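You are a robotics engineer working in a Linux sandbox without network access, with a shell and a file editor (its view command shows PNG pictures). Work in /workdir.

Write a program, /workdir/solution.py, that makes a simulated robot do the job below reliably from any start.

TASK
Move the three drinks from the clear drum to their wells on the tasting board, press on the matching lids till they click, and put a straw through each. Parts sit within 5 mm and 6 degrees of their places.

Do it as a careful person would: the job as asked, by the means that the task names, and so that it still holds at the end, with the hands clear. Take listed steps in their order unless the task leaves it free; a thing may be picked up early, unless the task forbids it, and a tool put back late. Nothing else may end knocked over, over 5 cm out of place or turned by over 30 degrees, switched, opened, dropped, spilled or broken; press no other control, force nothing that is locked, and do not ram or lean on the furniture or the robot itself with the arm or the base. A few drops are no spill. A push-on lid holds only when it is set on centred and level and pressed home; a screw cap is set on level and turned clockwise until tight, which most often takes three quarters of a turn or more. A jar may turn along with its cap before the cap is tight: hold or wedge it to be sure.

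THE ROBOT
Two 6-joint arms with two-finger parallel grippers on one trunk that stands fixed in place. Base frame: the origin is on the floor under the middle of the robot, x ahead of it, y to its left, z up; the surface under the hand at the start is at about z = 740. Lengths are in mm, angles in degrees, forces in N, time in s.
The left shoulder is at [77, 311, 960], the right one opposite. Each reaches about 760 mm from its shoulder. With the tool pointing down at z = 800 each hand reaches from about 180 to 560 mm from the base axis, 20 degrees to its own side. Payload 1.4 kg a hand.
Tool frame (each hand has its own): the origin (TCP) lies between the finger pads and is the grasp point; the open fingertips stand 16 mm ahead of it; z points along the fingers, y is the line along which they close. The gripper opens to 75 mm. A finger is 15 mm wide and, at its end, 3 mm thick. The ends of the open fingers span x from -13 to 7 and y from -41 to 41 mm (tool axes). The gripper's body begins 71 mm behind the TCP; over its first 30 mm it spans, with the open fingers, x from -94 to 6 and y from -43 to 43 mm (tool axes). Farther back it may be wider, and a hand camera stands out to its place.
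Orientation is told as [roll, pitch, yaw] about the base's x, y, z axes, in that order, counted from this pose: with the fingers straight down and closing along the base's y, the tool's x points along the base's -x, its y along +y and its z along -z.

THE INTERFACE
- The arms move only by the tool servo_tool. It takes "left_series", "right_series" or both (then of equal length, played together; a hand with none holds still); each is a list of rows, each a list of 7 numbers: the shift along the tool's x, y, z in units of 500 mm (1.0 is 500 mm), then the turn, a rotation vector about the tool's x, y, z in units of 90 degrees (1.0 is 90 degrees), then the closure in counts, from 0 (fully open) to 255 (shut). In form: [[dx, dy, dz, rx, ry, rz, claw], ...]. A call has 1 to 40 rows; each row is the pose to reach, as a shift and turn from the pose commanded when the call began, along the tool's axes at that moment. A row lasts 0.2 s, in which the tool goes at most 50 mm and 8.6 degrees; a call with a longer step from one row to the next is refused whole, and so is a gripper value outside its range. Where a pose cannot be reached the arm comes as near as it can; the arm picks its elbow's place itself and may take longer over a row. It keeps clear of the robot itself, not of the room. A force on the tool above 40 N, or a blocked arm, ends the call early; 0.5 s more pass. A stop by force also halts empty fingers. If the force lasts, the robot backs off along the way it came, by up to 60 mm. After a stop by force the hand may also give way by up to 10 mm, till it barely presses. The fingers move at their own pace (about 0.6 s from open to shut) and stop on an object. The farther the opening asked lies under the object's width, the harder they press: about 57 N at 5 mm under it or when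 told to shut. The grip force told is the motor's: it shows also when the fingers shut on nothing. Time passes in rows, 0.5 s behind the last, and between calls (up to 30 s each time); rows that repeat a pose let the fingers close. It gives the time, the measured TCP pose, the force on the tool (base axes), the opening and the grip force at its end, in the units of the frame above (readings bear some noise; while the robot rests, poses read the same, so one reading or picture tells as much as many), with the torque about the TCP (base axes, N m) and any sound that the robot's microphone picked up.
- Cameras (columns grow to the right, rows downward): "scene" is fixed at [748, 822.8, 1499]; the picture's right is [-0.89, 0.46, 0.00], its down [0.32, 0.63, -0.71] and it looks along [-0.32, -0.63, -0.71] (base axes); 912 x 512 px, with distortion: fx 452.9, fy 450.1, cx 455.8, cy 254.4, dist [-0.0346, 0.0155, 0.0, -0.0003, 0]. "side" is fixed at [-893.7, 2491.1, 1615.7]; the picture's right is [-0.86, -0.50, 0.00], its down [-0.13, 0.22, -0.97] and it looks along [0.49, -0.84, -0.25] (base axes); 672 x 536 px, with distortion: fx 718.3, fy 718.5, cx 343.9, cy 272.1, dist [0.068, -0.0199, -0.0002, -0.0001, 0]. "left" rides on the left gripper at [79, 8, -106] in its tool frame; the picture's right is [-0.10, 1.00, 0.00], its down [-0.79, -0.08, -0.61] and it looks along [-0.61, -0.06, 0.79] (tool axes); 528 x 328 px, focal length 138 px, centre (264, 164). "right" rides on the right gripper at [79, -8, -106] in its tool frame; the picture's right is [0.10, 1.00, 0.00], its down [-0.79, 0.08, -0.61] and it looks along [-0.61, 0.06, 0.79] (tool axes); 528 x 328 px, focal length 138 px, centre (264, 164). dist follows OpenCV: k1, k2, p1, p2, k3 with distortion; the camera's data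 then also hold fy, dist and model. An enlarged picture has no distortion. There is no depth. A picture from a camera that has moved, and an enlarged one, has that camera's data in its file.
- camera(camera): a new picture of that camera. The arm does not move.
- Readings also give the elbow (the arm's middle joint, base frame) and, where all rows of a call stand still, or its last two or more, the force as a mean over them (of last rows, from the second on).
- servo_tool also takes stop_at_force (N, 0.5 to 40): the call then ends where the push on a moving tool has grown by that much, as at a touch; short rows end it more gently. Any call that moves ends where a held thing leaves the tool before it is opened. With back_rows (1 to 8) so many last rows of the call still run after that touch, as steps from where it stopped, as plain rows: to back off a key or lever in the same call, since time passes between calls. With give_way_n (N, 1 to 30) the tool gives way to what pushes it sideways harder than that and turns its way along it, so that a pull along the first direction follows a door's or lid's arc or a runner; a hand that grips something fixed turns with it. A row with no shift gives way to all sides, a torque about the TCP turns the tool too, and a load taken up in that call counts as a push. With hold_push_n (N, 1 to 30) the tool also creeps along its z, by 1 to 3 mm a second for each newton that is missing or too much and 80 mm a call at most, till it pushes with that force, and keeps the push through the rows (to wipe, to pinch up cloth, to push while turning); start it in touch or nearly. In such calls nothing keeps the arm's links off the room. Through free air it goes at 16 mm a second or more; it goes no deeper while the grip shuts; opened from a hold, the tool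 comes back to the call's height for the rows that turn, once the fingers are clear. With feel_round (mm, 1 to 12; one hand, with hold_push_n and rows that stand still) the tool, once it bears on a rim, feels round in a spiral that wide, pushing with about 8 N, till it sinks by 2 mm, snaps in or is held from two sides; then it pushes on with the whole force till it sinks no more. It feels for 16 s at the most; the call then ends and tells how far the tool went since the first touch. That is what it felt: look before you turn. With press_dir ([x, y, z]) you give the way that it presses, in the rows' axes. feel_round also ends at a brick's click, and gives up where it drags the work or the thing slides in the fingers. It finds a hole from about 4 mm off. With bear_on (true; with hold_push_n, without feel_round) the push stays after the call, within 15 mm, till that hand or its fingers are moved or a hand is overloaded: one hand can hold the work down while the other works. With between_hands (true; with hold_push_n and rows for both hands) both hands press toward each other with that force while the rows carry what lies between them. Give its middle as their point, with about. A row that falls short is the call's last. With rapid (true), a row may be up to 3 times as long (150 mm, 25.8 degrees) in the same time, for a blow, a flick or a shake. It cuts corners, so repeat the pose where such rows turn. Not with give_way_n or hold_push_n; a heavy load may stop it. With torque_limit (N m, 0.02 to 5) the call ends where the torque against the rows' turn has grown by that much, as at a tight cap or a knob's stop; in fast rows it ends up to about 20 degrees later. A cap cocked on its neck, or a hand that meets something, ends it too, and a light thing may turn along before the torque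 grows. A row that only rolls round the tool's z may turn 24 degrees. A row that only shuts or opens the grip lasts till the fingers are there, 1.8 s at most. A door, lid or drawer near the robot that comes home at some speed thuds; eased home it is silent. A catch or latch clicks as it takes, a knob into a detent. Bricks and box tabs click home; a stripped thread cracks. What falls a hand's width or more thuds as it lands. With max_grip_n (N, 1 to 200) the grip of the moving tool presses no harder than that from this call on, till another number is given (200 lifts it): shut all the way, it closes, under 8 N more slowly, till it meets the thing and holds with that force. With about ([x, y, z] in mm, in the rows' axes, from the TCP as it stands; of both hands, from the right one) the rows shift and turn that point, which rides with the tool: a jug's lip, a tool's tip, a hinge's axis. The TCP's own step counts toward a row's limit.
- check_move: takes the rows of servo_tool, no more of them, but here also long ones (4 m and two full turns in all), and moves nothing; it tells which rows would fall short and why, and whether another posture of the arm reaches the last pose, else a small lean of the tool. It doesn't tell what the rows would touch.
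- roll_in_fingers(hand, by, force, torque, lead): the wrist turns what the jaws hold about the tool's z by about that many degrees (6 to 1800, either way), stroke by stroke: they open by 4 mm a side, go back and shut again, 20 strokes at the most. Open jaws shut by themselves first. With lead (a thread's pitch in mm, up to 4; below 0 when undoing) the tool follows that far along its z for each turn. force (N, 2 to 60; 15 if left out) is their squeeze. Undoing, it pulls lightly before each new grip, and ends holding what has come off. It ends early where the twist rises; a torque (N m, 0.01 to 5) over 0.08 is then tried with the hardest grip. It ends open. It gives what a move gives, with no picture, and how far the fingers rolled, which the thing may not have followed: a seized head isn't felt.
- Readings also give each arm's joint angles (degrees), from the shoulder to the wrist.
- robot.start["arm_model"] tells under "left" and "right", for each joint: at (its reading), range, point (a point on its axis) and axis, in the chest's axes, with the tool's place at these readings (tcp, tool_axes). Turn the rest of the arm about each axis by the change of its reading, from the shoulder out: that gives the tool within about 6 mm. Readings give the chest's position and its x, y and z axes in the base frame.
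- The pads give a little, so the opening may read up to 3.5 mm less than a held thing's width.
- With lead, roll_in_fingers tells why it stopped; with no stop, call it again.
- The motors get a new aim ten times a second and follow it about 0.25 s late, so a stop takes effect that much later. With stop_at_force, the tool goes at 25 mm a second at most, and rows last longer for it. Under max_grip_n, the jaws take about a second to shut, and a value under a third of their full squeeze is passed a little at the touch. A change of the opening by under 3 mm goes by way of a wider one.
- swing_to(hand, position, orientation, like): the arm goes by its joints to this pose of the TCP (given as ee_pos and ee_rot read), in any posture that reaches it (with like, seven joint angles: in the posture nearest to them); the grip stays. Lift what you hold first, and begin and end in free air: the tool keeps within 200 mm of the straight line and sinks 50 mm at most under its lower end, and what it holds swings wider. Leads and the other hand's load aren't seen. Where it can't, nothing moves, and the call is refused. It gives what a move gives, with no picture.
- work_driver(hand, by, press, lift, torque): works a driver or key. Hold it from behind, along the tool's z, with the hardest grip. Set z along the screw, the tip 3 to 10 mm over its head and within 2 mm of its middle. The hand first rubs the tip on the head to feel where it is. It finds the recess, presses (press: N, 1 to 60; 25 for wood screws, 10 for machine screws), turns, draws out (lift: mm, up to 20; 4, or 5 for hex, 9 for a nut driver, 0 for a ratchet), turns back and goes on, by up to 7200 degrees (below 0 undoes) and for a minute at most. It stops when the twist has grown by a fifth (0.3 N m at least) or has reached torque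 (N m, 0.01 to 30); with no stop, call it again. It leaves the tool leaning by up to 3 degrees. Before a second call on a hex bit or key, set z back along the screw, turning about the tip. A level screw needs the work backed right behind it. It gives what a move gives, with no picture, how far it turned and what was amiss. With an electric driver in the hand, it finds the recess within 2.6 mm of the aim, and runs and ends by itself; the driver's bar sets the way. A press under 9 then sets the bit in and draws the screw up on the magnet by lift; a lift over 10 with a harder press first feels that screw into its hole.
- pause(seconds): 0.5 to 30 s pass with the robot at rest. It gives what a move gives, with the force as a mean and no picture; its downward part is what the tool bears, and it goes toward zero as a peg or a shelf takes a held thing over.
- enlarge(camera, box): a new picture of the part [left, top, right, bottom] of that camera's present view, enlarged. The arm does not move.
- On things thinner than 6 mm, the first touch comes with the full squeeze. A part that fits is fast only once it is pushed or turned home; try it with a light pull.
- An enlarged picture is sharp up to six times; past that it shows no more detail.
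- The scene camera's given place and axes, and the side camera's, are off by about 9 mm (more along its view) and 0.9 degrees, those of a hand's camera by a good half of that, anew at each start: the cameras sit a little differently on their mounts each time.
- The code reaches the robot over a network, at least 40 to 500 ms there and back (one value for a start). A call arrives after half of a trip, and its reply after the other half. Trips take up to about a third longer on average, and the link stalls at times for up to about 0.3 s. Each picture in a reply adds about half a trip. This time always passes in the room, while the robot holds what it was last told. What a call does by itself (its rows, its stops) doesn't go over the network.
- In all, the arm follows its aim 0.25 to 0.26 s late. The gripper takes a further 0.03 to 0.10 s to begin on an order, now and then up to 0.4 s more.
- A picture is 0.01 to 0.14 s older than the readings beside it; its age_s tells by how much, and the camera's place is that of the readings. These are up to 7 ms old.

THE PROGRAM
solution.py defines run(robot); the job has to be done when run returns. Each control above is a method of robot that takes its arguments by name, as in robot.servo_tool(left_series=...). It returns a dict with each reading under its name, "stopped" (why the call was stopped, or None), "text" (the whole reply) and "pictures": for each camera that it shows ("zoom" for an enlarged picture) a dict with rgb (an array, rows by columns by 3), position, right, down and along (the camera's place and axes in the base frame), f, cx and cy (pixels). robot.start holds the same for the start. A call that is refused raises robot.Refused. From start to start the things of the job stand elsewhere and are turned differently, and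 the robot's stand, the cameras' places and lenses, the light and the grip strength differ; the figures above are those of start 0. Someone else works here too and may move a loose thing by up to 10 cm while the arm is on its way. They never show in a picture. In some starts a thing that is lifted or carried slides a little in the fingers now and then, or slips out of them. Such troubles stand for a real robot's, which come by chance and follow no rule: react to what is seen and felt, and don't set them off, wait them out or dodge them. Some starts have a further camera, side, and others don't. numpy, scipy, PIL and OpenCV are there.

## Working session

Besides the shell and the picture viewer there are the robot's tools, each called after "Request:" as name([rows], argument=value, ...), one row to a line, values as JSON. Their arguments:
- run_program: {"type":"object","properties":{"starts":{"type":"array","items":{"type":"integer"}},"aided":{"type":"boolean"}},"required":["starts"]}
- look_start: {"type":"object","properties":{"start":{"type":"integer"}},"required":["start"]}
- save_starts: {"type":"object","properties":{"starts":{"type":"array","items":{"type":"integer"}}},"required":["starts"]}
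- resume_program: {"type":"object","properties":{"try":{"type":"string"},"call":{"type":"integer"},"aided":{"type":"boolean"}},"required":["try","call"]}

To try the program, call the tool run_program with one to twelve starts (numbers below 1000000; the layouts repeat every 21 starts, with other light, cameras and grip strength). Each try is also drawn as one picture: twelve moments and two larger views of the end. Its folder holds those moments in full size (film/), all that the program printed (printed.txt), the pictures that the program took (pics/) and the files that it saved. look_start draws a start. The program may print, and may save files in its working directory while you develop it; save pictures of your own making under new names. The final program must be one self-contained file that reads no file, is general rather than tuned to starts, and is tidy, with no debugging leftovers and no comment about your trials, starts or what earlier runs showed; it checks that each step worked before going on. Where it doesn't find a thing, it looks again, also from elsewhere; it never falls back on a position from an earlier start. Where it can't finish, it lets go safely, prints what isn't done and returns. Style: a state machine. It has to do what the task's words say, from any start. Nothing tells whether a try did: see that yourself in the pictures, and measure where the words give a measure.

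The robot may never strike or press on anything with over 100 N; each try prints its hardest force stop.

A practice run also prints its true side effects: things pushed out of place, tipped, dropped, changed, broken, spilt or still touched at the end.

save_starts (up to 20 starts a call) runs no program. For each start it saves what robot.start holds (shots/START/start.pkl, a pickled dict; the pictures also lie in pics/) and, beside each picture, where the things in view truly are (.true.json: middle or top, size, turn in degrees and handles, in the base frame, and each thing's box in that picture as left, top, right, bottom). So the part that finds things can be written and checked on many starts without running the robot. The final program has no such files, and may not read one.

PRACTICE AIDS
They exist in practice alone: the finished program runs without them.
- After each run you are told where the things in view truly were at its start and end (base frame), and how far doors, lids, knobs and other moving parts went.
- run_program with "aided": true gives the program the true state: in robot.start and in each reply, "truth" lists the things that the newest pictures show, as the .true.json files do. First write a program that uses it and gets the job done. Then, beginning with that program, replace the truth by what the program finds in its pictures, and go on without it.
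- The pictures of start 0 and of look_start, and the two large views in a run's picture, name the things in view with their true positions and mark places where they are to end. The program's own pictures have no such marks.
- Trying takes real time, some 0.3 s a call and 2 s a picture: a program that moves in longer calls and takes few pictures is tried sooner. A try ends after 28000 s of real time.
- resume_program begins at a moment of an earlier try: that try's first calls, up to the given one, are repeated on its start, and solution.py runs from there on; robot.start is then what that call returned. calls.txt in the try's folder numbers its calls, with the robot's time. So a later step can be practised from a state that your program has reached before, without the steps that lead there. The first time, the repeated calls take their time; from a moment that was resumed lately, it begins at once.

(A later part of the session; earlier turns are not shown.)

Request:
run_program(starts=[10500,10501,10502,10503,10504,10505,10506,10507,10508,10509,10510,10511])

```text
start 10500: the program ran to its end; ended at 600 s after 488 calls; force stops 0; side effects: none; picture: runs/037_start10500/film.png
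truly, at the start (base frame, mm): tasting board middle [508.0, 176.0, 755.0], turned -178.0 degrees; cola taster cup middle [309.0, 227.0, 783.0], turned 50.0 degrees; black steel straw middle [480.0, -85.0, 816.0], turned -90.0 degrees; orange taster cup middle [521.0, 579.0, 783.0], turned -58.0 degrees; black steel straw middle [480.0, -130.0, 816.0], turned -90.0 degrees; lime taster cup middle [435.0, 405.0, 797.0], turned 63.0 degrees; black steel straw middle [480.0, -175.0, 816.0], turned -90.0 degrees; red taster lid middle [470.0, -240.0, 750.0], turned -49.0 degrees; orange taster lid middle [414.0, -45.0, 750.0], turned 154.0 degrees; green taster lid middle [363.0, -150.0, 750.0], turned -88.0 degrees
truly, at the end (base frame, mm): tasting board middle [508.0, 176.0, 755.0], turned -178.0 degrees; cola taster cup middle [593.0, 171.0, 791.0], turned 67.0 degrees; black steel straw middle [592.0, 172.0, 822.0], turned -61.0 degrees; orange taster cup middle [507.0, 168.0, 791.0], turned -131.0 degrees; black steel straw middle [506.0, 168.0, 822.0], turned -61.0 degrees; lime taster cup middle [423.0, 164.0, 791.0], turned 27.0 degrees; black steel straw middle [422.0, 164.0, 822.0], turned -54.0 degrees; red taster lid middle [593.0, 171.0, 839.0], turned -33.0 degrees; orange taster lid middle [507.0, 168.0, 839.0], turned 170.0 degrees; green taster lid middle [423.0, 164.0, 839.0], turned -52.0 degrees
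Done: three drinks in their wells, with lids and straws.

start 10501: the program ran to its end; ended at 605 s after 491 calls; force stops 0; side effects: none; picture: runs/037_start10501/film.png
truly, at the start (base frame, mm): tasting board middle [462.0, 239.0, 755.0], turned -164.0 degrees; cola taster cup middle [514.0, 494.0, 797.0], turned -126.0 degrees; black steel straw middle [480.0, -35.0, 816.0], turned -90.0 degrees; orange taster cup middle [318.0, 388.0, 783.0], turned -30.0 degrees; black steel straw middle [480.0, -80.0, 816.0], turned -90.0 degrees; lime taster cup middle [395.0, 537.0, 797.0], turned 21.0 degrees; black steel straw middle [480.0, -125.0, 816.0], turned -90.0 degrees; red taster lid middle [673.0, -58.0, 750.0], turned -156.0 degrees; orange taster lid middle [399.0, 10.0, 750.0], turned 93.0 degrees; green taster lid middle [376.0, -106.0, 750.0], turned -82.0 degrees
truly, at the end (base frame, mm): tasting board middle [462.0, 239.0, 755.0], turned -164.0 degrees; cola taster cup middle [545.0, 254.0, 791.0], turned -141.0 degrees; black steel straw middle [546.0, 254.0, 822.0], turned -55.0 degrees; orange taster cup middle [464.0, 231.0, 791.0], turned -59.0 degrees; black steel straw middle [465.0, 231.0, 822.0], turned -55.0 degrees; lime taster cup middle [382.0, 207.0, 791.0], turned -32.0 degrees; black steel straw middle [383.0, 207.0, 822.0], turned -61.0 degrees; red taster lid middle [545.0, 254.0, 839.0], turned -104.0 degrees; orange taster lid middle [464.0, 231.0, 839.0], turned 124.0 degrees; green taster lid middle [382.0, 207.0, 839.0], turned -46.0 degrees
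Done: three drinks in their wells, with lids and straws.

start 10502: the program ran to its end; ended at 640 s after 491 calls; force stops 0; side effects: none; picture: runs/037_start10502/film.png
truly, at the start (base frame, mm): tasting board middle [542.0, 135.0, 755.0], turned 104.0 degrees; cola taster cup middle [475.0, 428.0, 797.0], turned 50.0 degrees; black steel straw middle [530.0, -85.0, 816.0], turned -90.0 degrees; orange taster cup middle [394.0, 291.0, 783.0], turned -65.0 degrees; black steel straw middle [530.0, -130.0, 816.0], turned -90.0 degrees; lime taster cup middle [345.0, 414.0, 783.0], turned 47.0 degrees; black steel straw middle [530.0, -175.0, 816.0], turned -90.0 degrees; red taster lid middle [419.0, -86.0, 750.0], turned -109.0 degrees; orange taster lid middle [388.0, 57.0, 750.0], turned 138.0 degrees; green taster lid middle [530.0, -258.0, 750.0], turned 140.0 degrees
truly, at the end (base frame, mm): tasting board middle [542.0, 135.0, 755.0], turned 104.0 degrees; cola taster cup middle [554.0, 51.0, 791.0], turned 6.0 degrees; black steel straw middle [513.0, 217.0, 822.0], turned -60.0 degrees; orange taster cup middle [533.0, 134.0, 791.0], turned -96.0 degrees; black steel straw middle [534.0, 133.0, 822.0], turned -66.0 degrees; lime taster cup middle [513.0, 216.0, 791.0], turned 15.0 degrees; black steel straw middle [553.0, 50.0, 822.0], turned -69.0 degrees; red taster lid middle [554.0, 51.0, 839.0], turned -88.0 degrees; orange taster lid middle [533.0, 134.0, 839.0], turned 156.0 degrees; green taster lid middle [513.0, 216.0, 839.0], turned -154.0 degrees
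Done: three drinks in their wells, with lids and straws.

start 10503: the program ran to its end; ended at 678 s after 515 calls; force stops 0; side effects: none; picture: runs/037_start10503/film.png
truly, at the start (base frame, mm): tasting board middle [576.0, -283.0, 755.0], turned 42.0 degrees; cola taster cup middle [761.0, 95.0, 797.0], turned 123.0 degrees; black steel straw middle [385.0, -364.0, 816.0], turned -135.0 degrees; orange taster cup middle [537.0, 37.0, 783.0], turned 12.0 degrees; black steel straw middle [354.0, -396.0, 816.0], turned -135.0 degrees; lime taster cup middle [491.0, -47.0, 783.0], turned 126.0 degrees; black steel straw middle [322.0, -428.0, 816.0], turned -135.0 degrees; red taster lid middle [274.0, -379.0, 750.0], turned -108.0 degrees; orange taster lid middle [382.0, -285.0, 750.0], turned 135.0 degrees; green taster lid middle [229.0, -493.0, 750.0], turned -71.0 degrees
truly, at the end (base frame, mm): tasting board middle [575.0, -283.0, 755.0], turned 42.0 degrees; cola taster cup middle [505.0, -333.0, 791.0], turned 110.0 degrees; black steel straw middle [506.0, -333.0, 822.0], turned -128.0 degrees; orange taster cup middle [568.0, -276.0, 791.0], turned -21.0 degrees; black steel straw middle [569.0, -276.0, 822.0], turned -108.0 degrees; lime taster cup middle [631.0, -219.0, 791.0], turned 102.0 degrees; black steel straw middle [632.0, -220.0, 822.0], turned -99.0 degrees; red taster lid middle [505.0, -333.0, 839.0], turned -24.0 degrees; orange taster lid middle [568.0, -276.0, 839.0], turned 114.0 degrees; green taster lid middle [631.0, -219.0, 839.0], turned 27.0 degrees
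grasp: the orange lid is not where it should be
Done: three drinks in their wells, with lids and straws.

start 10504: the program ran to its end; ended at 758 s after 457 calls; force stops 0; side effects: none; picture: runs/037_start10504/film.png
truly, at the start (base frame, mm): tasting board middle [456.0, 164.0, 755.0], turned -109.0 degrees; cola taster cup middle [428.0, 497.0, 797.0], turned 122.0 degrees; black steel straw middle [530.0, -85.0, 816.0], turned -90.0 degrees; orange taster cup middle [538.0, 431.0, 797.0], turned 57.0 degrees; black steel straw middle [530.0, -130.0, 816.0], turned -90.0 degrees; lime taster cup middle [623.0, 238.0, 783.0], turned -94.0 degrees; black steel straw middle [530.0, -175.0, 816.0], turned -90.0 degrees; red taster lid middle [474.0, -214.0, 750.0], turned -92.0 degrees; orange taster lid middle [381.0, -231.0, 750.0], turned 38.0 degrees; green taster lid middle [435.0, -117.0, 750.0], turned -88.0 degrees
truly, at the end (base frame, mm): tasting board middle [456.0, 164.0, 755.0], turned -109.0 degrees; cola taster cup middle [490.0, 242.0, 791.0], turned 98.0 degrees; black steel straw middle [490.0, 242.0, 822.0], turned -57.0 degrees; orange taster cup middle [464.0, 162.0, 791.0], turned -18.0 degrees; black steel straw middle [463.0, 163.0, 822.0], turned -66.0 degrees; lime taster cup middle [436.0, 81.0, 791.0], turned -147.0 degrees; black steel straw middle [437.0, 81.0, 822.0], turned -58.0 degrees; red taster lid middle [490.0, 242.0, 839.0], turned -55.0 degrees; orange taster lid middle [464.0, 162.0, 839.0], turned 91.0 degrees; green taster lid middle [436.0, 81.0, 839.0], turned -83.0 degrees
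Done: three drinks in their wells, with lids and straws.

start 10505: the program ran to its end; ended at 578 s after 406 calls; force stops 0; side effects: none; picture: runs/037_start10505/film.png
truly, at the start (base frame, mm): tasting board middle [445.0, 139.0, 755.0], turned 162.0 degrees; cola taster cup middle [297.0, 461.0, 783.0], turned -82.0 degrees; black steel straw middle [480.0, -85.0, 816.0], turned -90.0 degrees; orange taster cup middle [387.0, 485.0, 797.0], turned 94.0 degrees; black steel straw middle [480.0, -130.0, 816.0], turned -90.0 degrees; lime taster cup middle [485.0, 406.0, 797.0], turned -30.0 degrees; black steel straw middle [480.0, -175.0, 816.0], turned -90.0 degrees; red taster lid middle [465.0, -364.0, 750.0], turned -22.0 degrees; orange taster lid middle [355.0, -19.0, 750.0], turned -112.0 degrees; green taster lid middle [327.0, -222.0, 750.0], turned 124.0 degrees
truly, at the end (base frame, mm): tasting board middle [445.0, 139.0, 755.0], turned 162.0 degrees; cola taster cup middle [522.0, 103.0, 791.0], turned -126.0 degrees; black steel straw middle [522.0, 104.0, 822.0], turned -70.0 degrees; orange taster cup middle [441.0, 131.0, 791.0], turned 41.0 degrees; black steel straw middle [442.0, 131.0, 822.0], turned -68.0 degrees; lime taster cup middle [361.0, 157.0, 791.0], turned -44.0 degrees; black steel straw middle [361.0, 157.0, 822.0], turned -37.0 degrees; red taster lid middle [522.0, 103.0, 839.0], turned 27.0 degrees; orange taster lid middle [441.0, 131.0, 839.0], turned -88.0 degrees; green taster lid middle [361.0, 157.0, 839.0], turned 177.0 degrees
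Done: three drinks in their wells, with lids and straws.

start 10506: the program ran to its end; ended at 670 s after 519 calls; force stops 0; side effects: none; picture: runs/037_start10506/film.png
truly, at the start (base frame, mm): tasting board middle [500.0, 50.0, 755.0], turned -156.0 degrees; cola taster cup middle [537.0, 374.0, 797.0], turned 143.0 degrees; black steel straw middle [530.0, -135.0, 816.0], turned -90.0 degrees; orange taster cup middle [407.0, 373.0, 797.0], turned 28.0 degrees; black steel straw middle [530.0, -180.0, 816.0], turned -90.0 degrees; lime taster cup middle [349.0, 275.0, 783.0], turned -90.0 degrees; black steel straw middle [530.0, -225.0, 816.0], turned -90.0 degrees; red taster lid middle [595.0, -248.0, 750.0], turned 3.0 degrees; orange taster lid middle [410.0, -141.0, 750.0], turned 155.0 degrees; green taster lid middle [429.0, -250.0, 750.0], turned -179.0 degrees
truly, at the end (base frame, mm): tasting board middle [499.0, 50.0, 755.0], turned -156.0 degrees; cola taster cup middle [579.0, 77.0, 791.0], turned 112.0 degrees; black steel straw middle [579.0, 78.0, 822.0], turned -83.0 degrees; orange taster cup middle [502.0, 42.0, 791.0], turned -3.0 degrees; black steel straw middle [424.0, 8.0, 822.0], turned -63.0 degrees; lime taster cup middle [424.0, 7.0, 791.0], turned -99.0 degrees; black steel straw middle [501.0, 43.0, 822.0], turned -61.0 degrees; red taster lid middle [579.0, 77.0, 839.0], turned 55.0 degrees; orange taster lid middle [502.0, 42.0, 839.0], turned 176.0 degrees; green taster lid middle [424.0, 7.0, 839.0], turned -146.0 degrees
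Done: three drinks in their wells, with lids and straws.

start 10507: the program ran to its end; ended at 519 s after 395 calls; force stops 0; side effects: none; picture: runs/037_start10507/film.png
truly, at the start (base frame, mm): tasting board middle [419.0, 39.0, 755.0], turned -84.0 degrees; cola taster cup middle [386.0, 410.0, 797.0], turned 88.0 degrees; black steel straw middle [430.0, -135.0, 816.0], turned -90.0 degrees; orange taster cup middle [416.0, 542.0, 783.0], turned -112.0 degrees; black steel straw middle [430.0, -180.0, 816.0], turned -90.0 degrees; lime taster cup middle [317.0, 231.0, 783.0], turned 75.0 degrees; black steel straw middle [430.0, -225.0, 816.0], turned -90.0 degrees; red taster lid middle [326.0, -310.0, 750.0], turned 3.0 degrees; orange taster lid middle [272.0, 41.0, 750.0], turned -8.0 degrees; green taster lid middle [528.0, -170.0, 750.0], turned 153.0 degrees
truly, at the end (base frame, mm): tasting board middle [419.0, 39.0, 755.0], turned -84.0 degrees; cola taster cup middle [418.0, 124.0, 791.0], turned 43.0 degrees; black steel straw middle [418.0, 125.0, 822.0], turned -67.0 degrees; orange taster cup middle [427.0, 40.0, 791.0], turned 117.0 degrees; black steel straw middle [426.0, 40.0, 822.0], turned -65.0 degrees; lime taster cup middle [436.0, -44.0, 791.0], turned 60.0 degrees; black steel straw middle [436.0, -43.0, 822.0], turned -67.0 degrees; red taster lid middle [418.0, 124.0, 839.0], turned 83.0 degrees; orange taster lid middle [427.0, 40.0, 839.0], turned -23.0 degrees; green taster lid middle [436.0, -44.0, 839.0], turned 131.0 degrees
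Done: three drinks in their wells, with lids and straws.

start 10508: the program ran to its end; ended at 554 s after 400 calls; force stops 0; side effects: none; picture: runs/037_start10508/film.png
truly, at the start (base frame, mm): tasting board middle [460.0, 142.0, 755.0], turned -16.0 degrees; cola taster cup middle [335.0, 347.0, 783.0], turned 123.0 degrees; black steel straw middle [480.0, -35.0, 816.0], turned -90.0 degrees; orange taster cup middle [473.0, 545.0, 797.0], turned -86.0 degrees; black steel straw middle [480.0, -80.0, 816.0], turned -90.0 degrees; lime taster cup middle [573.0, 319.0, 783.0], turned 4.0 degrees; black steel straw middle [480.0, -125.0, 816.0], turned -90.0 degrees; red taster lid middle [473.0, -325.0, 750.0], turned -112.0 degrees; orange taster lid middle [367.0, -6.0, 750.0], turned -45.0 degrees; green taster lid middle [366.0, -118.0, 750.0], turned -120.0 degrees
truly, at the end (base frame, mm): tasting board middle [460.0, 142.0, 755.0], turned -16.0 degrees; cola taster cup middle [380.0, 174.0, 791.0], turned 90.0 degrees; black steel straw middle [543.0, 127.0, 822.0], turned -69.0 degrees; orange taster cup middle [462.0, 152.0, 791.0], turned -163.0 degrees; black steel straw middle [463.0, 151.0, 822.0], turned -68.0 degrees; lime taster cup middle [543.0, 127.0, 791.0], turned -17.0 degrees; black steel straw middle [379.0, 174.0, 822.0], turned -66.0 degrees; red taster lid middle [380.0, 174.0, 839.0], turned -39.0 degrees; orange taster lid middle [462.0, 152.0, 839.0], turned -19.0 degrees; green taster lid middle [543.0, 127.0, 839.0], turned -85.0 degrees
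Done: three drinks in their wells, with lids and straws.

start 10509: the program ran to its end; ended at 544 s after 431 calls; force stops 0; side effects: none; picture: runs/037_start10509/film.png
truly, at the start (base frame, mm): tasting board middle [442.0, 128.0, 755.0], turned 152.0 degrees; cola taster cup middle [413.0, 301.0, 797.0], turned -9.0 degrees; black steel straw middle [480.0, -135.0, 816.0], turned -90.0 degrees; orange taster cup middle [571.0, 298.0, 783.0], turned 77.0 degrees; black steel straw middle [480.0, -180.0, 816.0], turned -90.0 degrees; lime taster cup middle [312.0, 314.0, 783.0], turned -24.0 degrees; black steel straw middle [480.0, -225.0, 816.0], turned -90.0 degrees; red taster lid middle [408.0, -342.0, 750.0], turned -122.0 degrees; orange taster lid middle [568.0, -228.0, 750.0], turned 48.0 degrees; green taster lid middle [537.0, -45.0, 750.0], turned -50.0 degrees
truly, at the end (base frame, mm): tasting board middle [442.0, 128.0, 755.0], turned 152.0 degrees; cola taster cup middle [512.0, 81.0, 791.0], turned -10.0 degrees; black steel straw middle [513.0, 81.0, 822.0], turned -70.0 degrees; orange taster cup middle [436.0, 120.0, 791.0], turned 90.0 degrees; black steel straw middle [361.0, 160.0, 822.0], turned -35.0 degrees; lime taster cup middle [362.0, 160.0, 791.0], turned -65.0 degrees; black steel straw middle [436.0, 120.0, 822.0], turned -56.0 degrees; red taster lid middle [512.0, 81.0, 839.0], turned -51.0 degrees; orange taster lid middle [436.0, 120.0, 839.0], turned 75.0 degrees; green taster lid middle [362.0, 160.0, 839.0], turned -9.0 degrees
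Done: three drinks in their wells, with lids and straws.

start 10510: the program ran to its end; ended at 576 s after 405 calls; force stops 0; side effects: none; picture: runs/037_start10510/film.png
truly, at the start (base frame, mm): tasting board middle [370.0, 31.0, 755.0], turned 179.0 degrees; cola taster cup middle [211.0, 248.0, 783.0], turned -43.0 degrees; black steel straw middle [380.0, -135.0, 816.0], turned -90.0 degrees; orange taster cup middle [477.0, 292.0, 783.0], turned -39.0 degrees; black steel straw middle [380.0, -180.0, 816.0], turned -90.0 degrees; lime taster cup middle [337.0, 449.0, 797.0], turned -40.0 degrees; black steel straw middle [380.0, -225.0, 816.0], turned -90.0 degrees; red taster lid middle [297.0, -368.0, 750.0], turned -34.0 degrees; orange taster lid middle [279.0, -130.0, 750.0], turned 27.0 degrees; green taster lid middle [451.0, -178.0, 750.0], turned -93.0 degrees; tasting leaflet middle [664.0, 139.0, 873.0], turned -88.0 degrees
truly, at the end (base frame, mm): tasting board middle [370.0, 31.0, 755.0], turned 179.0 degrees; cola taster cup middle [455.0, 21.0, 791.0], turned -100.0 degrees; black steel straw middle [455.0, 20.0, 822.0], turned -73.0 degrees; orange taster cup middle [370.0, 22.0, 791.0], turned -41.0 degrees; black steel straw middle [284.0, 24.0, 822.0], turned -53.0 degrees; lime taster cup middle [284.0, 24.0, 791.0], turned -134.0 degrees; black steel straw middle [369.0, 22.0, 822.0], turned -56.0 degrees; red taster lid middle [455.0, 21.0, 839.0], turned 60.0 degrees; orange taster lid middle [370.0, 22.0, 839.0], turned 22.0 degrees; green taster lid middle [284.0, 24.0, 839.0], turned -92.0 degrees
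Done: three drinks in their wells, with lids and straws.

start 10511: the program ran to its end; ended at 621 s after 445 calls; force stops 0; side effects: none; picture: runs/037_start10511/film.png
truly, at the start (base frame, mm): tasting board middle [437.0, 60.0, 755.0], turned 172.0 degrees; cola taster cup middle [411.0, 368.0, 797.0], turned -47.0 degrees; black steel straw middle [480.0, -85.0, 816.0], turned -90.0 degrees; orange taster cup middle [517.0, 580.0, 783.0], turned -158.0 degrees; black steel straw middle [480.0, -130.0, 816.0], turned -90.0 degrees; lime taster cup middle [371.0, 232.0, 783.0], turned -60.0 degrees; black steel straw middle [480.0, -175.0, 816.0], turned -90.0 degrees; red taster lid middle [361.0, -241.0, 750.0], turned -15.0 degrees; orange taster lid middle [525.0, -268.0, 750.0], turned -127.0 degrees; green taster lid middle [595.0, -115.0, 750.0], turned -26.0 degrees
truly, at the end (base frame, mm): tasting board middle [437.0, 60.0, 755.0], turned 172.0 degrees; cola taster cup middle [519.0, 38.0, 791.0], turned -50.0 degrees; black steel straw middle [518.0, 39.0, 822.0], turned -77.0 degrees; orange taster cup middle [435.0, 51.0, 791.0], turned 138.0 degrees; black steel straw middle [351.0, 64.0, 822.0], turned -57.0 degrees; lime taster cup middle [351.0, 64.0, 791.0], turned -88.0 degrees; black steel straw middle [434.0, 50.0, 822.0], turned -63.0 degrees; red taster lid middle [519.0, 38.0, 839.0], turned 11.0 degrees; orange taster lid middle [435.0, 51.0, 839.0], turned -88.0 degrees; green taster lid middle [351.0, 64.0, 839.0], turned -20.0 degrees
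Done: three drinks in their wells, with lids and straws.
```

Request:
run_program(starts=[10512,10513,10514,10515,10516,10517,10518,10519,10520,420003,630017,840020])

```text
start 10512: the program ran to its end; ended at 540 s after 405 calls; force stops 0; side effects: none; picture: runs/038_start10512/film.png
truly, at the start (base frame, mm): tasting board middle [435.0, 165.0, 755.0], turned -169.0 degrees; cola taster cup middle [329.0, 334.0, 783.0], turned -156.0 degrees; black steel straw middle [480.0, -85.0, 816.0], turned -90.0 degrees; orange taster cup middle [501.0, 485.0, 797.0], turned 97.0 degrees; black steel straw middle [480.0, -130.0, 816.0], turned -90.0 degrees; lime taster cup middle [440.0, 390.0, 797.0], turned -87.0 degrees; black steel straw middle [480.0, -175.0, 816.0], turned -90.0 degrees; red taster lid middle [347.0, 24.0, 750.0], turned -21.0 degrees; orange taster lid middle [332.0, -86.0, 750.0], turned 92.0 degrees; green taster lid middle [585.0, 33.0, 750.0], turned -3.0 degrees
truly, at the end (base frame, mm): tasting board middle [435.0, 165.0, 755.0], turned -169.0 degrees; cola taster cup middle [519.0, 173.0, 791.0], turned 168.0 degrees; black steel straw middle [519.0, 174.0, 822.0], turned -62.0 degrees; orange taster cup middle [437.0, 156.0, 791.0], turned 41.0 degrees; black steel straw middle [438.0, 156.0, 822.0], turned -65.0 degrees; lime taster cup middle [353.0, 140.0, 791.0], turned -116.0 degrees; black steel straw middle [353.0, 141.0, 822.0], turned -50.0 degrees; red taster lid middle [519.0, 173.0, 839.0], turned 7.0 degrees; orange taster lid middle [437.0, 156.0, 839.0], turned 127.0 degrees; green taster lid middle [353.0, 140.0, 839.0], turned -17.0 degrees
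Done: three drinks in their wells, with lids and straws.

start 10513: the program ran to its end; ended at 673 s after 479 calls; force stops 0; side effects: none; picture: runs/038_start10513/film.png
truly, at the start (base frame, mm): tasting board middle [560.0, 191.0, 755.0], turned -12.0 degrees; cola taster cup middle [369.0, 225.0, 783.0], turned 88.0 degrees; black steel straw middle [530.0, -135.0, 816.0], turned -90.0 degrees; orange taster cup middle [471.0, 469.0, 797.0], turned -90.0 degrees; black steel straw middle [530.0, -180.0, 816.0], turned -90.0 degrees; lime taster cup middle [356.0, 448.0, 783.0], turned -158.0 degrees; black steel straw middle [530.0, -225.0, 816.0], turned -90.0 degrees; red taster lid middle [565.0, -16.0, 750.0], turned -98.0 degrees; orange taster lid middle [450.0, -296.0, 750.0], turned -62.0 degrees; green taster lid middle [454.0, 24.0, 750.0], turned -111.0 degrees
truly, at the end (base frame, mm): tasting board middle [560.0, 191.0, 755.0], turned -12.0 degrees; cola taster cup middle [478.0, 216.0, 791.0], turned 130.0 degrees; black steel straw middle [643.0, 181.0, 822.0], turned -33.0 degrees; orange taster cup middle [561.0, 199.0, 791.0], turned -164.0 degrees; black steel straw middle [562.0, 199.0, 822.0], turned -69.0 degrees; lime taster cup middle [644.0, 182.0, 791.0], turned -157.0 degrees; black steel straw middle [478.0, 215.0, 822.0], turned -48.0 degrees; red taster lid middle [478.0, 216.0, 839.0], turned -76.0 degrees; orange taster lid middle [561.0, 199.0, 839.0], turned 8.0 degrees; green taster lid middle [644.0, 182.0, 839.0], turned -87.0 degrees
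Done: three drinks in their wells, with lids and straws.

start 10514: the program ran to its end; ended at 604 s after 419 calls; force stops 0; side effects: none; picture: runs/038_start10514/film.png
truly, at the start (base frame, mm): tasting board middle [472.0, 183.0, 755.0], turned 0.0 degrees; cola taster cup middle [367.0, 295.0, 783.0], turned -29.0 degrees; black steel straw middle [480.0, -85.0, 816.0], turned -90.0 degrees; orange taster cup middle [526.0, 450.0, 797.0], turned -86.0 degrees; black steel straw middle [480.0, -130.0, 816.0], turned -90.0 degrees; lime taster cup middle [558.0, 302.0, 783.0], turned 43.0 degrees; black steel straw middle [480.0, -175.0, 816.0], turned -90.0 degrees; red taster lid middle [562.0, -120.0, 750.0], turned 67.0 degrees; orange taster lid middle [546.0, 24.0, 750.0], turned 154.0 degrees; green taster lid middle [427.0, 68.0, 750.0], turned -102.0 degrees
truly, at the end (base frame, mm): tasting board middle [472.0, 183.0, 755.0], turned 0.0 degrees; cola taster cup middle [386.0, 192.0, 791.0], turned -58.0 degrees; black steel straw middle [555.0, 193.0, 822.0], turned -59.0 degrees; orange taster cup middle [472.0, 192.0, 791.0], turned -106.0 degrees; black steel straw middle [473.0, 192.0, 822.0], turned -59.0 degrees; lime taster cup middle [555.0, 192.0, 791.0], turned 69.0 degrees; black steel straw middle [387.0, 192.0, 822.0], turned -61.0 degrees; red taster lid middle [386.0, 192.0, 839.0], turned 53.0 degrees; orange taster lid middle [472.0, 192.0, 839.0], turned 169.0 degrees; green taster lid middle [555.0, 192.0, 839.0], turned -80.0 degrees
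Done: three drinks in their wells, with lids and straws.

start 10515: the program ran to its end; ended at 583 s after 465 calls; force stops 0; side effects: none; picture: runs/038_start10515/film.png
truly, at the start (base frame, mm): tasting board middle [354.0, 67.0, 755.0], turned 90.0 degrees; cola taster cup middle [241.0, 212.0, 783.0], turned -67.0 degrees; black steel straw middle [380.0, -135.0, 816.0], turned -90.0 degrees; orange taster cup middle [384.0, 348.0, 797.0], turned 99.0 degrees; black steel straw middle [380.0, -180.0, 816.0], turned -90.0 degrees; lime taster cup middle [301.0, 402.0, 797.0], turned -176.0 degrees; black steel straw middle [380.0, -225.0, 816.0], turned -90.0 degrees; red taster lid middle [242.0, -44.0, 750.0], turned -156.0 degrees; orange taster lid middle [470.0, -147.0, 750.0], turned 98.0 degrees; green taster lid middle [356.0, -312.0, 750.0], turned -136.0 degrees; tasting leaflet middle [571.0, 139.0, 873.0], turned -101.0 degrees
truly, at the end (base frame, mm): tasting board middle [354.0, 67.0, 755.0], turned 90.0 degrees; cola taster cup middle [345.0, -18.0, 791.0], turned -63.0 degrees; black steel straw middle [344.0, 151.0, 822.0], turned -69.0 degrees; orange taster cup middle [344.0, 67.0, 791.0], turned 102.0 degrees; black steel straw middle [345.0, -18.0, 822.0], turned -64.0 degrees; lime taster cup middle [343.0, 152.0, 791.0], turned 132.0 degrees; black steel straw middle [344.0, 68.0, 822.0], turned -50.0 degrees; red taster lid middle [345.0, -18.0, 839.0], turned 170.0 degrees; orange taster lid middle [344.0, 67.0, 839.0], turned 79.0 degrees; green taster lid middle [343.0, 152.0, 839.0], turned -73.0 degrees; tasting leaflet middle [571.0, 139.0, 873.0], turned -101.0 degrees
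grasp: the orange lid is not where it should be
Done: three drinks in their wells, with lids and straws.

start 10516: the program ran to its end; ended at 577 s after 439 calls; force stops 0; side effects: none; picture: runs/038_start10516/film.png
truly, at the start (base frame, mm): tasting board middle [313.0, 112.0, 755.0], turned -168.0 degrees; cola taster cup middle [358.0, 254.0, 797.0], turned 95.0 degrees; black steel straw middle [380.0, -185.0, 816.0], turned -90.0 degrees; orange taster cup middle [425.0, 372.0, 797.0], turned 74.0 degrees; black steel straw middle [380.0, -230.0, 816.0], turned -90.0 degrees; lime taster cup middle [255.0, 316.0, 797.0], turned 145.0 degrees; black steel straw middle [380.0, -275.0, 816.0], turned -90.0 degrees; red taster lid middle [283.0, -345.0, 750.0], turned -57.0 degrees; orange taster lid middle [391.0, -31.0, 750.0], turned 150.0 degrees; green taster lid middle [245.0, -110.0, 750.0], turned 166.0 degrees; tasting leaflet middle [611.0, 56.0, 873.0], turned -96.0 degrees
truly, at the end (base frame, mm): tasting board middle [313.0, 113.0, 755.0], turned -168.0 degrees; cola taster cup middle [397.0, 121.0, 791.0], turned 140.0 degrees; black steel straw middle [232.0, 85.0, 822.0], turned -42.0 degrees; orange taster cup middle [315.0, 104.0, 791.0], turned 9.0 degrees; black steel straw middle [314.0, 103.0, 822.0], turned -44.0 degrees; lime taster cup middle [232.0, 85.0, 791.0], turned 114.0 degrees; black steel straw middle [398.0, 121.0, 822.0], turned -44.0 degrees; red taster lid middle [397.0, 121.0, 839.0], turned 59.0 degrees; orange taster lid middle [315.0, 104.0, 839.0], turned 169.0 degrees; green taster lid middle [232.0, 85.0, 839.0], turned -179.0 degrees
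Done: three drinks in their wells, with lids and straws.

start 10517: the program ran to its end; ended at 634 s after 471 calls; force stops 0; side effects: none; picture: runs/038_start10517/film.png
truly, at the start (base frame, mm): tasting board middle [550.0, -225.0, 755.0], turned -131.0 degrees; cola taster cup middle [557.0, 4.0, 783.0], turned -120.0 degrees; black steel straw middle [385.0, -364.0, 816.0], turned -135.0 degrees; orange taster cup middle [744.0, -44.0, 797.0], turned 135.0 degrees; black steel straw middle [354.0, -396.0, 816.0], turned -135.0 degrees; lime taster cup middle [701.0, 38.0, 797.0], turned -138.0 degrees; black steel straw middle [322.0, -428.0, 816.0], turned -135.0 degrees; red taster lid middle [444.0, -448.0, 750.0], turned -71.0 degrees; orange taster lid middle [452.0, -94.0, 750.0], turned 142.0 degrees; green taster lid middle [226.0, -389.0, 750.0], turned -109.0 degrees
truly, at the end (base frame, mm): tasting board middle [550.0, -225.0, 755.0], turned -131.0 degrees; cola taster cup middle [612.0, -168.0, 791.0], turned -137.0 degrees; black steel straw middle [555.0, -232.0, 822.0], turned -116.0 degrees; orange taster cup middle [555.0, -231.0, 791.0], turned 122.0 degrees; black steel straw middle [612.0, -167.0, 822.0], turned -89.0 degrees; lime taster cup middle [500.0, -294.0, 791.0], turned -176.0 degrees; black steel straw middle [500.0, -294.0, 822.0], turned -107.0 degrees; red taster lid middle [612.0, -168.0, 839.0], turned -73.0 degrees; orange taster lid middle [555.0, -231.0, 839.0], turned 123.0 degrees; green taster lid middle [500.0, -294.0, 839.0], turned -23.0 degrees
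bring: stopped in row 8 (left hand): the held thing left the tool; the commanded pose is now the measured one
Done: three drinks in their wells, with lids and straws.

start 10518: the program ran to its end; ended at 776 s after 502 calls; force stops 0; side effects: none; picture: runs/038_start10518/film.png
truly, at the start (base frame, mm): tasting board middle [523.0, 62.0, 755.0], turned -118.0 degrees; cola taster cup middle [358.0, 220.0, 783.0], turned -60.0 degrees; black steel straw middle [480.0, -135.0, 816.0], turned -90.0 degrees; orange taster cup middle [455.0, 391.0, 797.0], turned -110.0 degrees; black steel straw middle [480.0, -180.0, 816.0], turned -90.0 degrees; lime taster cup middle [574.0, 273.0, 783.0], turned 99.0 degrees; black steel straw middle [480.0, -225.0, 816.0], turned -90.0 degrees; red taster lid middle [566.0, -229.0, 750.0], turned -10.0 degrees; orange taster lid middle [310.0, -26.0, 750.0], turned -127.0 degrees; green taster lid middle [373.0, -146.0, 750.0], turned 126.0 degrees
truly, at the end (base frame, mm): tasting board middle [523.0, 62.0, 755.0], turned -118.0 degrees; cola taster cup middle [569.0, 133.0, 791.0], turned -62.0 degrees; black steel straw middle [568.0, 132.0, 822.0], turned -62.0 degrees; orange taster cup middle [530.0, 58.0, 791.0], turned -151.0 degrees; black steel straw middle [491.0, -16.0, 822.0], turned -72.0 degrees; lime taster cup middle [491.0, -18.0, 791.0], turned 118.0 degrees; black steel straw middle [529.0, 58.0, 822.0], turned -66.0 degrees; red taster lid middle [569.0, 133.0, 839.0], turned 39.0 degrees; orange taster lid middle [530.0, 58.0, 839.0], turned -102.0 degrees; green taster lid middle [491.0, -18.0, 839.0], turned 130.0 degrees
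Done: three drinks in their wells, with lids and straws.

start 10519: the program ran to its end; ended at 681 s after 518 calls; force stops 0; side effects: none; picture: runs/038_start10519/film.png
truly, at the start (base frame, mm): tasting board middle [527.0, 88.0, 755.0], turned 85.0 degrees; cola taster cup middle [459.0, 430.0, 797.0], turned -118.0 degrees; black steel straw middle [480.0, -135.0, 816.0], turned -90.0 degrees; orange taster cup middle [341.0, 250.0, 783.0], turned -24.0 degrees; black steel straw middle [480.0, -180.0, 816.0], turned -90.0 degrees; lime taster cup middle [352.0, 396.0, 797.0], turned 145.0 degrees; black steel straw middle [480.0, -225.0, 816.0], turned -90.0 degrees; red taster lid middle [376.0, -153.0, 750.0], turned -136.0 degrees; orange taster lid middle [342.0, 58.0, 750.0], turned -33.0 degrees; green taster lid middle [432.0, -318.0, 750.0], turned 167.0 degrees
truly, at the end (base frame, mm): tasting board middle [527.0, 88.0, 755.0], turned 85.0 degrees; cola taster cup middle [508.0, 5.0, 791.0], turned 163.0 degrees; black steel straw middle [523.0, 174.0, 822.0], turned -58.0 degrees; orange taster cup middle [517.0, 89.0, 791.0], turned -78.0 degrees; black steel straw middle [507.0, 4.0, 822.0], turned -72.0 degrees; lime taster cup middle [524.0, 173.0, 791.0], turned 111.0 degrees; black steel straw middle [517.0, 88.0, 822.0], turned -60.0 degrees; red taster lid middle [508.0, 5.0, 839.0], turned -120.0 degrees; orange taster lid middle [517.0, 89.0, 839.0], turned -16.0 degrees; green taster lid middle [524.0, 173.0, 839.0], turned -117.0 degrees
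Done: three drinks in their wells, with lids and straws.

start 10520: the program ran to its end; ended at 739 s after 536 calls; force stops 0; side effects: none; picture: runs/038_start10520/film.png
truly, at the start (base frame, mm): tasting board middle [476.0, 152.0, 755.0], turned 178.0 degrees; cola taster cup middle [297.0, 285.0, 783.0], turned -14.0 degrees; black steel straw middle [480.0, -85.0, 816.0], turned -90.0 degrees; orange taster cup middle [521.0, 569.0, 784.0], turned 140.0 degrees; black steel straw middle [480.0, -130.0, 816.0], turned -90.0 degrees; lime taster cup middle [380.0, 466.0, 797.0], turned 101.0 degrees; black steel straw middle [480.0, -175.0, 816.0], turned -90.0 degrees; red taster lid middle [398.0, -215.0, 750.0], turned -114.0 degrees; orange taster lid middle [542.0, -87.0, 750.0], turned 170.0 degrees; green taster lid middle [370.0, -13.0, 750.0], turned 17.0 degrees
truly, at the end (base frame, mm): tasting board middle [476.0, 152.0, 755.0], turned 178.0 degrees; cola taster cup middle [561.0, 141.0, 791.0], turned -15.0 degrees; black steel straw middle [562.0, 141.0, 822.0], turned -65.0 degrees; orange taster cup middle [475.0, 143.0, 791.0], turned 121.0 degrees; black steel straw middle [474.0, 143.0, 822.0], turned -65.0 degrees; lime taster cup middle [390.0, 145.0, 791.0], turned 48.0 degrees; black steel straw middle [389.0, 146.0, 822.0], turned -52.0 degrees; red taster lid middle [561.0, 141.0, 839.0], turned -74.0 degrees; orange taster lid middle [475.0, 143.0, 839.0], turned -83.0 degrees; green taster lid middle [390.0, 145.0, 839.0], turned 36.0 degrees
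Done: three drinks in their wells, with lids and straws.

start 420003: the program ran to its end; ended at 574 s after 456 calls; force stops 0; side effects: none; picture: runs/038_start420003/film.png
truly, at the start (base frame, mm): tasting board middle [576.0, -283.0, 755.0], turned 42.0 degrees; cola taster cup middle [761.0, 95.0, 797.0], turned 123.0 degrees; black steel straw middle [385.0, -364.0, 816.0], turned -135.0 degrees; orange taster cup middle [537.0, 37.0, 783.0], turned 12.0 degrees; black steel straw middle [354.0, -396.0, 816.0], turned -135.0 degrees; lime taster cup middle [491.0, -47.0, 783.0], turned 125.0 degrees; black steel straw middle [322.0, -428.0, 816.0], turned -135.0 degrees; red taster lid middle [274.0, -379.0, 750.0], turned -108.0 degrees; orange taster lid middle [382.0, -285.0, 750.0], turned 135.0 degrees; green taster lid middle [229.0, -493.0, 750.0], turned -71.0 degrees
truly, at the end (base frame, mm): tasting board middle [575.0, -283.0, 755.0], turned 42.0 degrees; cola taster cup middle [505.0, -333.0, 791.0], turned 57.0 degrees; black steel straw middle [505.0, -334.0, 822.0], turned -128.0 degrees; orange taster cup middle [567.0, -277.0, 791.0], turned -21.0 degrees; black steel straw middle [566.0, -277.0, 822.0], turned -113.0 degrees; lime taster cup middle [632.0, -219.0, 791.0], turned 102.0 degrees; black steel straw middle [633.0, -219.0, 822.0], turned -100.0 degrees; red taster lid middle [505.0, -333.0, 839.0], turned -23.0 degrees; orange taster lid middle [567.0, -277.0, 839.0], turned 174.0 degrees; green taster lid middle [632.0, -219.0, 839.0], turned 28.0 degrees
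Done: three drinks in their wells, with lids and straws.

start 630017: the program ran to its end; ended at 551 s after 433 calls; force stops 0; side effects: none; picture: runs/038_start630017/film.png
truly, at the start (base frame, mm): tasting board middle [550.0, -225.0, 755.0], turned -131.0 degrees; cola taster cup middle [557.0, 4.0, 783.0], turned -120.0 degrees; black steel straw middle [385.0, -364.0, 816.0], turned -135.0 degrees; orange taster cup middle [744.0, -44.0, 797.0], turned 135.0 degrees; black steel straw middle [354.0, -396.0, 816.0], turned -135.0 degrees; lime taster cup middle [701.0, 38.0, 797.0], turned -138.0 degrees; black steel straw middle [322.0, -428.0, 816.0], turned -135.0 degrees; red taster lid middle [444.0, -448.0, 750.0], turned -71.0 degrees; orange taster lid middle [452.0, -94.0, 750.0], turned 142.0 degrees; green taster lid middle [226.0, -389.0, 750.0], turned -109.0 degrees
truly, at the end (base frame, mm): tasting board middle [550.0, -225.0, 755.0], turned -131.0 degrees; cola taster cup middle [611.0, -167.0, 791.0], turned -138.0 degrees; black steel straw middle [556.0, -231.0, 822.0], turned -116.0 degrees; orange taster cup middle [555.0, -231.0, 791.0], turned 123.0 degrees; black steel straw middle [612.0, -166.0, 822.0], turned -89.0 degrees; lime taster cup middle [499.0, -295.0, 791.0], turned 167.0 degrees; black steel straw middle [500.0, -295.0, 822.0], turned -107.0 degrees; red taster lid middle [611.0, -167.0, 839.0], turned -75.0 degrees; orange taster lid middle [555.0, -231.0, 839.0], turned 122.0 degrees; green taster lid middle [499.0, -295.0, 839.0], turned -25.0 degrees
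Done: three drinks in their wells, with lids and straws.

start 840020: the program ran to its end; ended at 754 s after 453 calls; force stops 0; side effects: none; picture: runs/038_start840020/film.png
truly, at the start (base frame, mm): tasting board middle [476.0, 152.0, 755.0], turned 178.0 degrees; cola taster cup middle [297.0, 285.0, 783.0], turned -14.0 degrees; black steel straw middle [480.0, -85.0, 816.0], turned -90.0 degrees; orange taster cup middle [521.0, 569.0, 784.0], turned 140.0 degrees; black steel straw middle [480.0, -130.0, 816.0], turned -90.0 degrees; lime taster cup middle [380.0, 466.0, 797.0], turned 101.0 degrees; black steel straw middle [480.0, -175.0, 816.0], turned -90.0 degrees; red taster lid middle [398.0, -215.0, 750.0], turned -114.0 degrees; orange taster lid middle [542.0, -87.0, 750.0], turned 170.0 degrees; green taster lid middle [370.0, -13.0, 750.0], turned 17.0 degrees
truly, at the end (base frame, mm): tasting board middle [476.0, 152.0, 755.0], turned 178.0 degrees; cola taster cup middle [559.0, 141.0, 791.0], turned -12.0 degrees; black steel straw middle [559.0, 141.0, 822.0], turned -65.0 degrees; orange taster cup middle [475.0, 144.0, 791.0], turned 120.0 degrees; black steel straw middle [475.0, 145.0, 822.0], turned -65.0 degrees; lime taster cup middle [390.0, 146.0, 791.0], turned 48.0 degrees; black steel straw middle [389.0, 146.0, 822.0], turned -52.0 degrees; red taster lid middle [559.0, 141.0, 839.0], turned -63.0 degrees; orange taster lid middle [475.0, 144.0, 839.0], turned -97.0 degrees; green taster lid middle [390.0, 146.0, 839.0], turned 35.0 degrees
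Done: three drinks in their wells, with lids and straws.
```

View /workdir/runs/037_start10503/film.png

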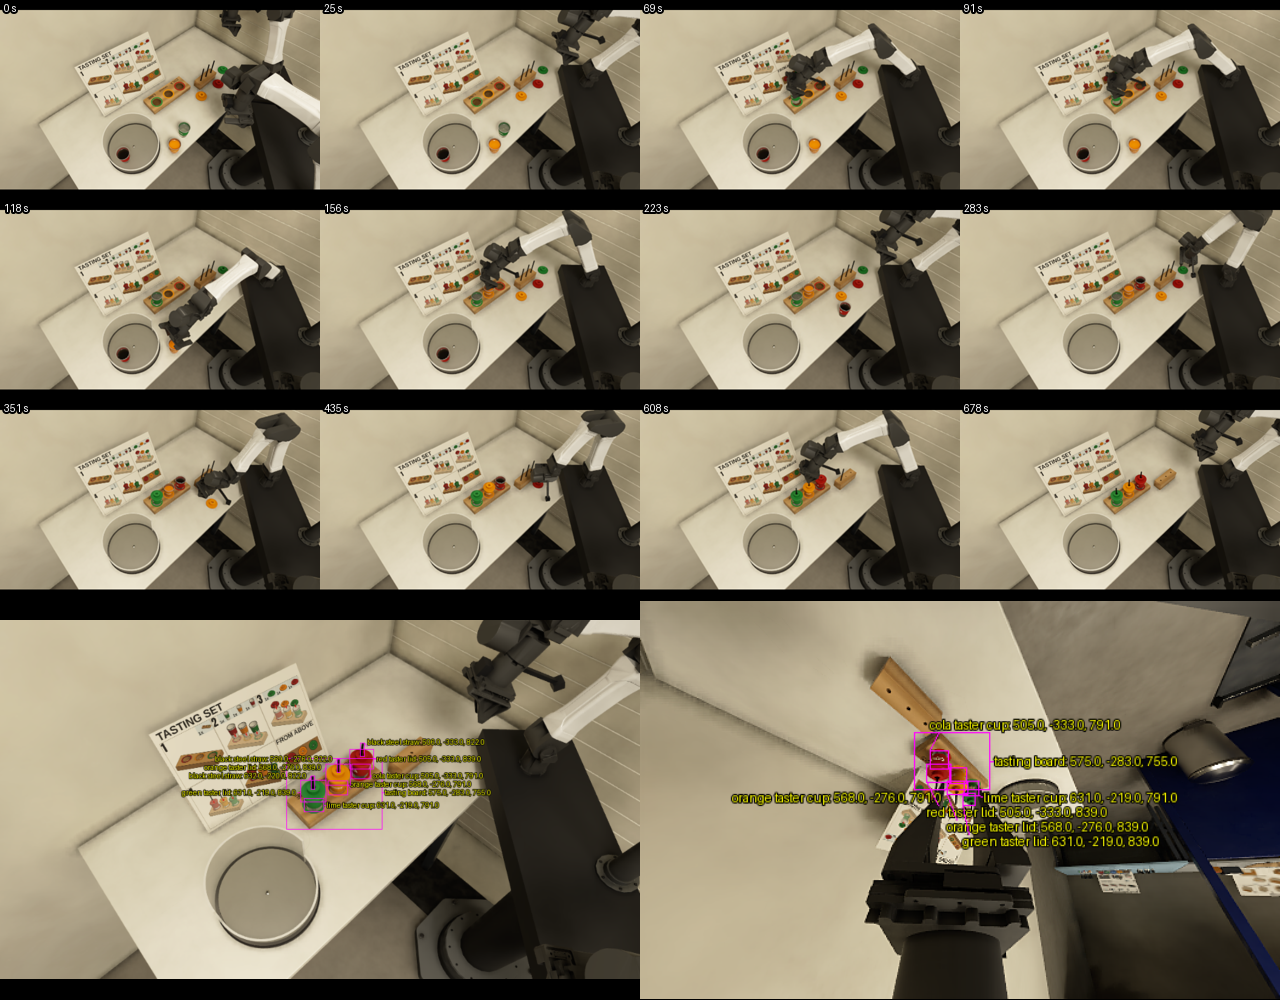

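```bash
cd /workdir && md5sum solution.py && sed -n '55,135p' runs/038_start10517/calls.txt | cut -c1-60 | tr '\n' ';'; echo; ls runs/038_start10517 runs/038_start10517/film; ls runs/038_start10517/pics | grep png | tr '\n' ' ' | cut -c1-1500
```

```text
84f8bcc544b1453ef0a429fd7baf2e27  solution.py
55 83.4 s enlarge;56 85.2 s servo_tool;57 88.0 s servo_tool;58 88.1 s enlarge;59 93.3 s servo_tool;60 93.4 s enlarge;61 95.6 s check_move;62 96.4 s swing_to;63 102.2 s servo_tool;64 102.3 s enlarge;65 102.5 s enlarge;66 103.2 s enlarge;67 103.7 s enlarge;68 105.8 s servo_tool;69 106.0 s enlarge;70 108.3 s servo_tool;71 108.4 s enlarge;72 109.8 s servo_tool;73 111.0 s servo_tool;74 112.2 s servo_tool;75 112.3 s enlarge;76 114.7 s servo_tool;77 117.5 s servo_tool;78 117.6 s enlarge;79 120.2 s servo_tool;80 121.7 s servo_tool;81 127.1 s servo_tool;82 127.9 s swing_to;83 128.0 s enlarge;84 128.2 s enlarge;85 128.4 s enlarge;86 131.7 s servo_tool;87 131.8 s enlarge;88 135.1 s servo_tool;89 138.5 s servo_tool;90 138.6 s enlarge;91 141.9 s servo_tool;92 145.7 s check_move;93 146.4 s check_move;94 146.9 s check_move;95 147.4 s check_move;96 147.8 s check_move;97 153.1 s swing_to;98 159.1 s servo_tool;99 159.2 s enlarge;100 159.4 s enlarge;101 159.9 s enlarge;102 160.4 s enlarge;103 162.6 s servo_tool;104 162.7 s enlarge;105 165.2 s servo_tool;106 165.3 s enlarge;107 167.8 s servo_tool;108 170.6 s servo_tool;109 170.7 s enlarge;110 177.8 s servo_tool;111 177.9 s enlarge;112 178.1 s enlarge;113 181.2 s servo_tool;114 183.2 s servo_tool;115 185.1 s servo_tool;116 186.5 s servo_tool;117 189.3 s servo_tool;118 189.4 s enlarge;119 195.3 s servo_tool;120 195.4 s enlarge;121 197.5 s check_move;122 198.3 s swing_to;123 201.9 s servo_tool;124 202.0 s enlarge;125 202.2 s enlarge;126 202.9 s enlarge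;127 205.1 s servo_tool;128 205.2 s enlarge;129 207.7 s servo_tool;130 207.8 s enlarge;131 210.2 s servo_tool;132 213.0 s servo_tool;133 213.1 s enlarge;134 216.9 s servo_tool;135 217.1 s enlarge;
runs/038_start10517:
calls.txt
film
film.png
pics
printed.txt
solution.py

runs/038_start10517/film:
00_0s.png
01_24s.png
02_65s.png
03_88s.png
04_115s.png
05_146s.png
06_202s.png
07_258s.png
08_326s.png
09_403s.png
10_527s.png
11_634s.png
000_left.png 000_right.png 000_scene.png 000_side.png 001_zoom.png 002_zoom.png 004_zoom.png 005_zoom.png 008_zoom.png 009_zoom.png 011_zoom.png 013_zoom.png 014_zoom.png 018_zoom.png 021_zoom.png 023_zoom.png 024_zoom.png 029_zoom.png 030_zoom.png 031_zoom.png 032_zoom.png 034_zoom.png 037_zoom.png 041_zoom.png 043_zoom.png 044_zoom.png 045_zoom.png 047_zoom.png 053_zoom.png 054_zoom.png 057_zoom.png 058_zoom.png 061_zoom.png 062_zoom.png 065_zoom.png 067_zoom.png 071_zoom.png 074_zoom.png 079_zoom.png 080_zoom.png 081_zoom.png 082_zoom.png 084_zoom.png 087_zoom.png 091_zoom.png 095_zoom.png 101_zoom.png 102_zoom.png 104_zoom.png 106_zoom.png 110_zoom.png 121_zoom.png 122_zoom.png 123_zoom.png 124_zoom.png 126_zoom.png 128_zoom.png 132_zoom.png 135_zoom.png 136_zoom.png 143_zoom.png 145_zoom.png 150_zoom.png 151_zoom.png 152_zoom.png 154_zoom.png 156_zoom.png 160_zoom.png 162_zoom.png 163_zoom.png 164_zoom.png 165_zoom.png 168_zoom.png 169_zoom.png 172_zoom.png 173_zoom.png 175_zoom.png 177_zoom.png 180_zoom.png 183_zoom.png 205_zoom.png 206_zoom.png 207_zoom.png 208_zoom.png 210_zoom.png 212_zoom.png 215_zoom.png 218_zoom.png 219_zoom.png 220_zoom.png 221_zoom.png 222_zoom.png 226_zoom.png 227_zoom.png 229_zoom.png 230_zoom.png 232_zoom.png 234_zoom.png 238_zoom.png 240_zoom.png 246_zoom.png 247_zoom.png 248_zoom.png 250_zoom.png 252_zoom.png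 257_zoom.png 259_zoom.png 263_zoom.png 265_zoom.png 266_zoom.png 267_zoom.png 268_zoom.png 270_zoom.png 271_zoom.png 273_zoom.png 274
```

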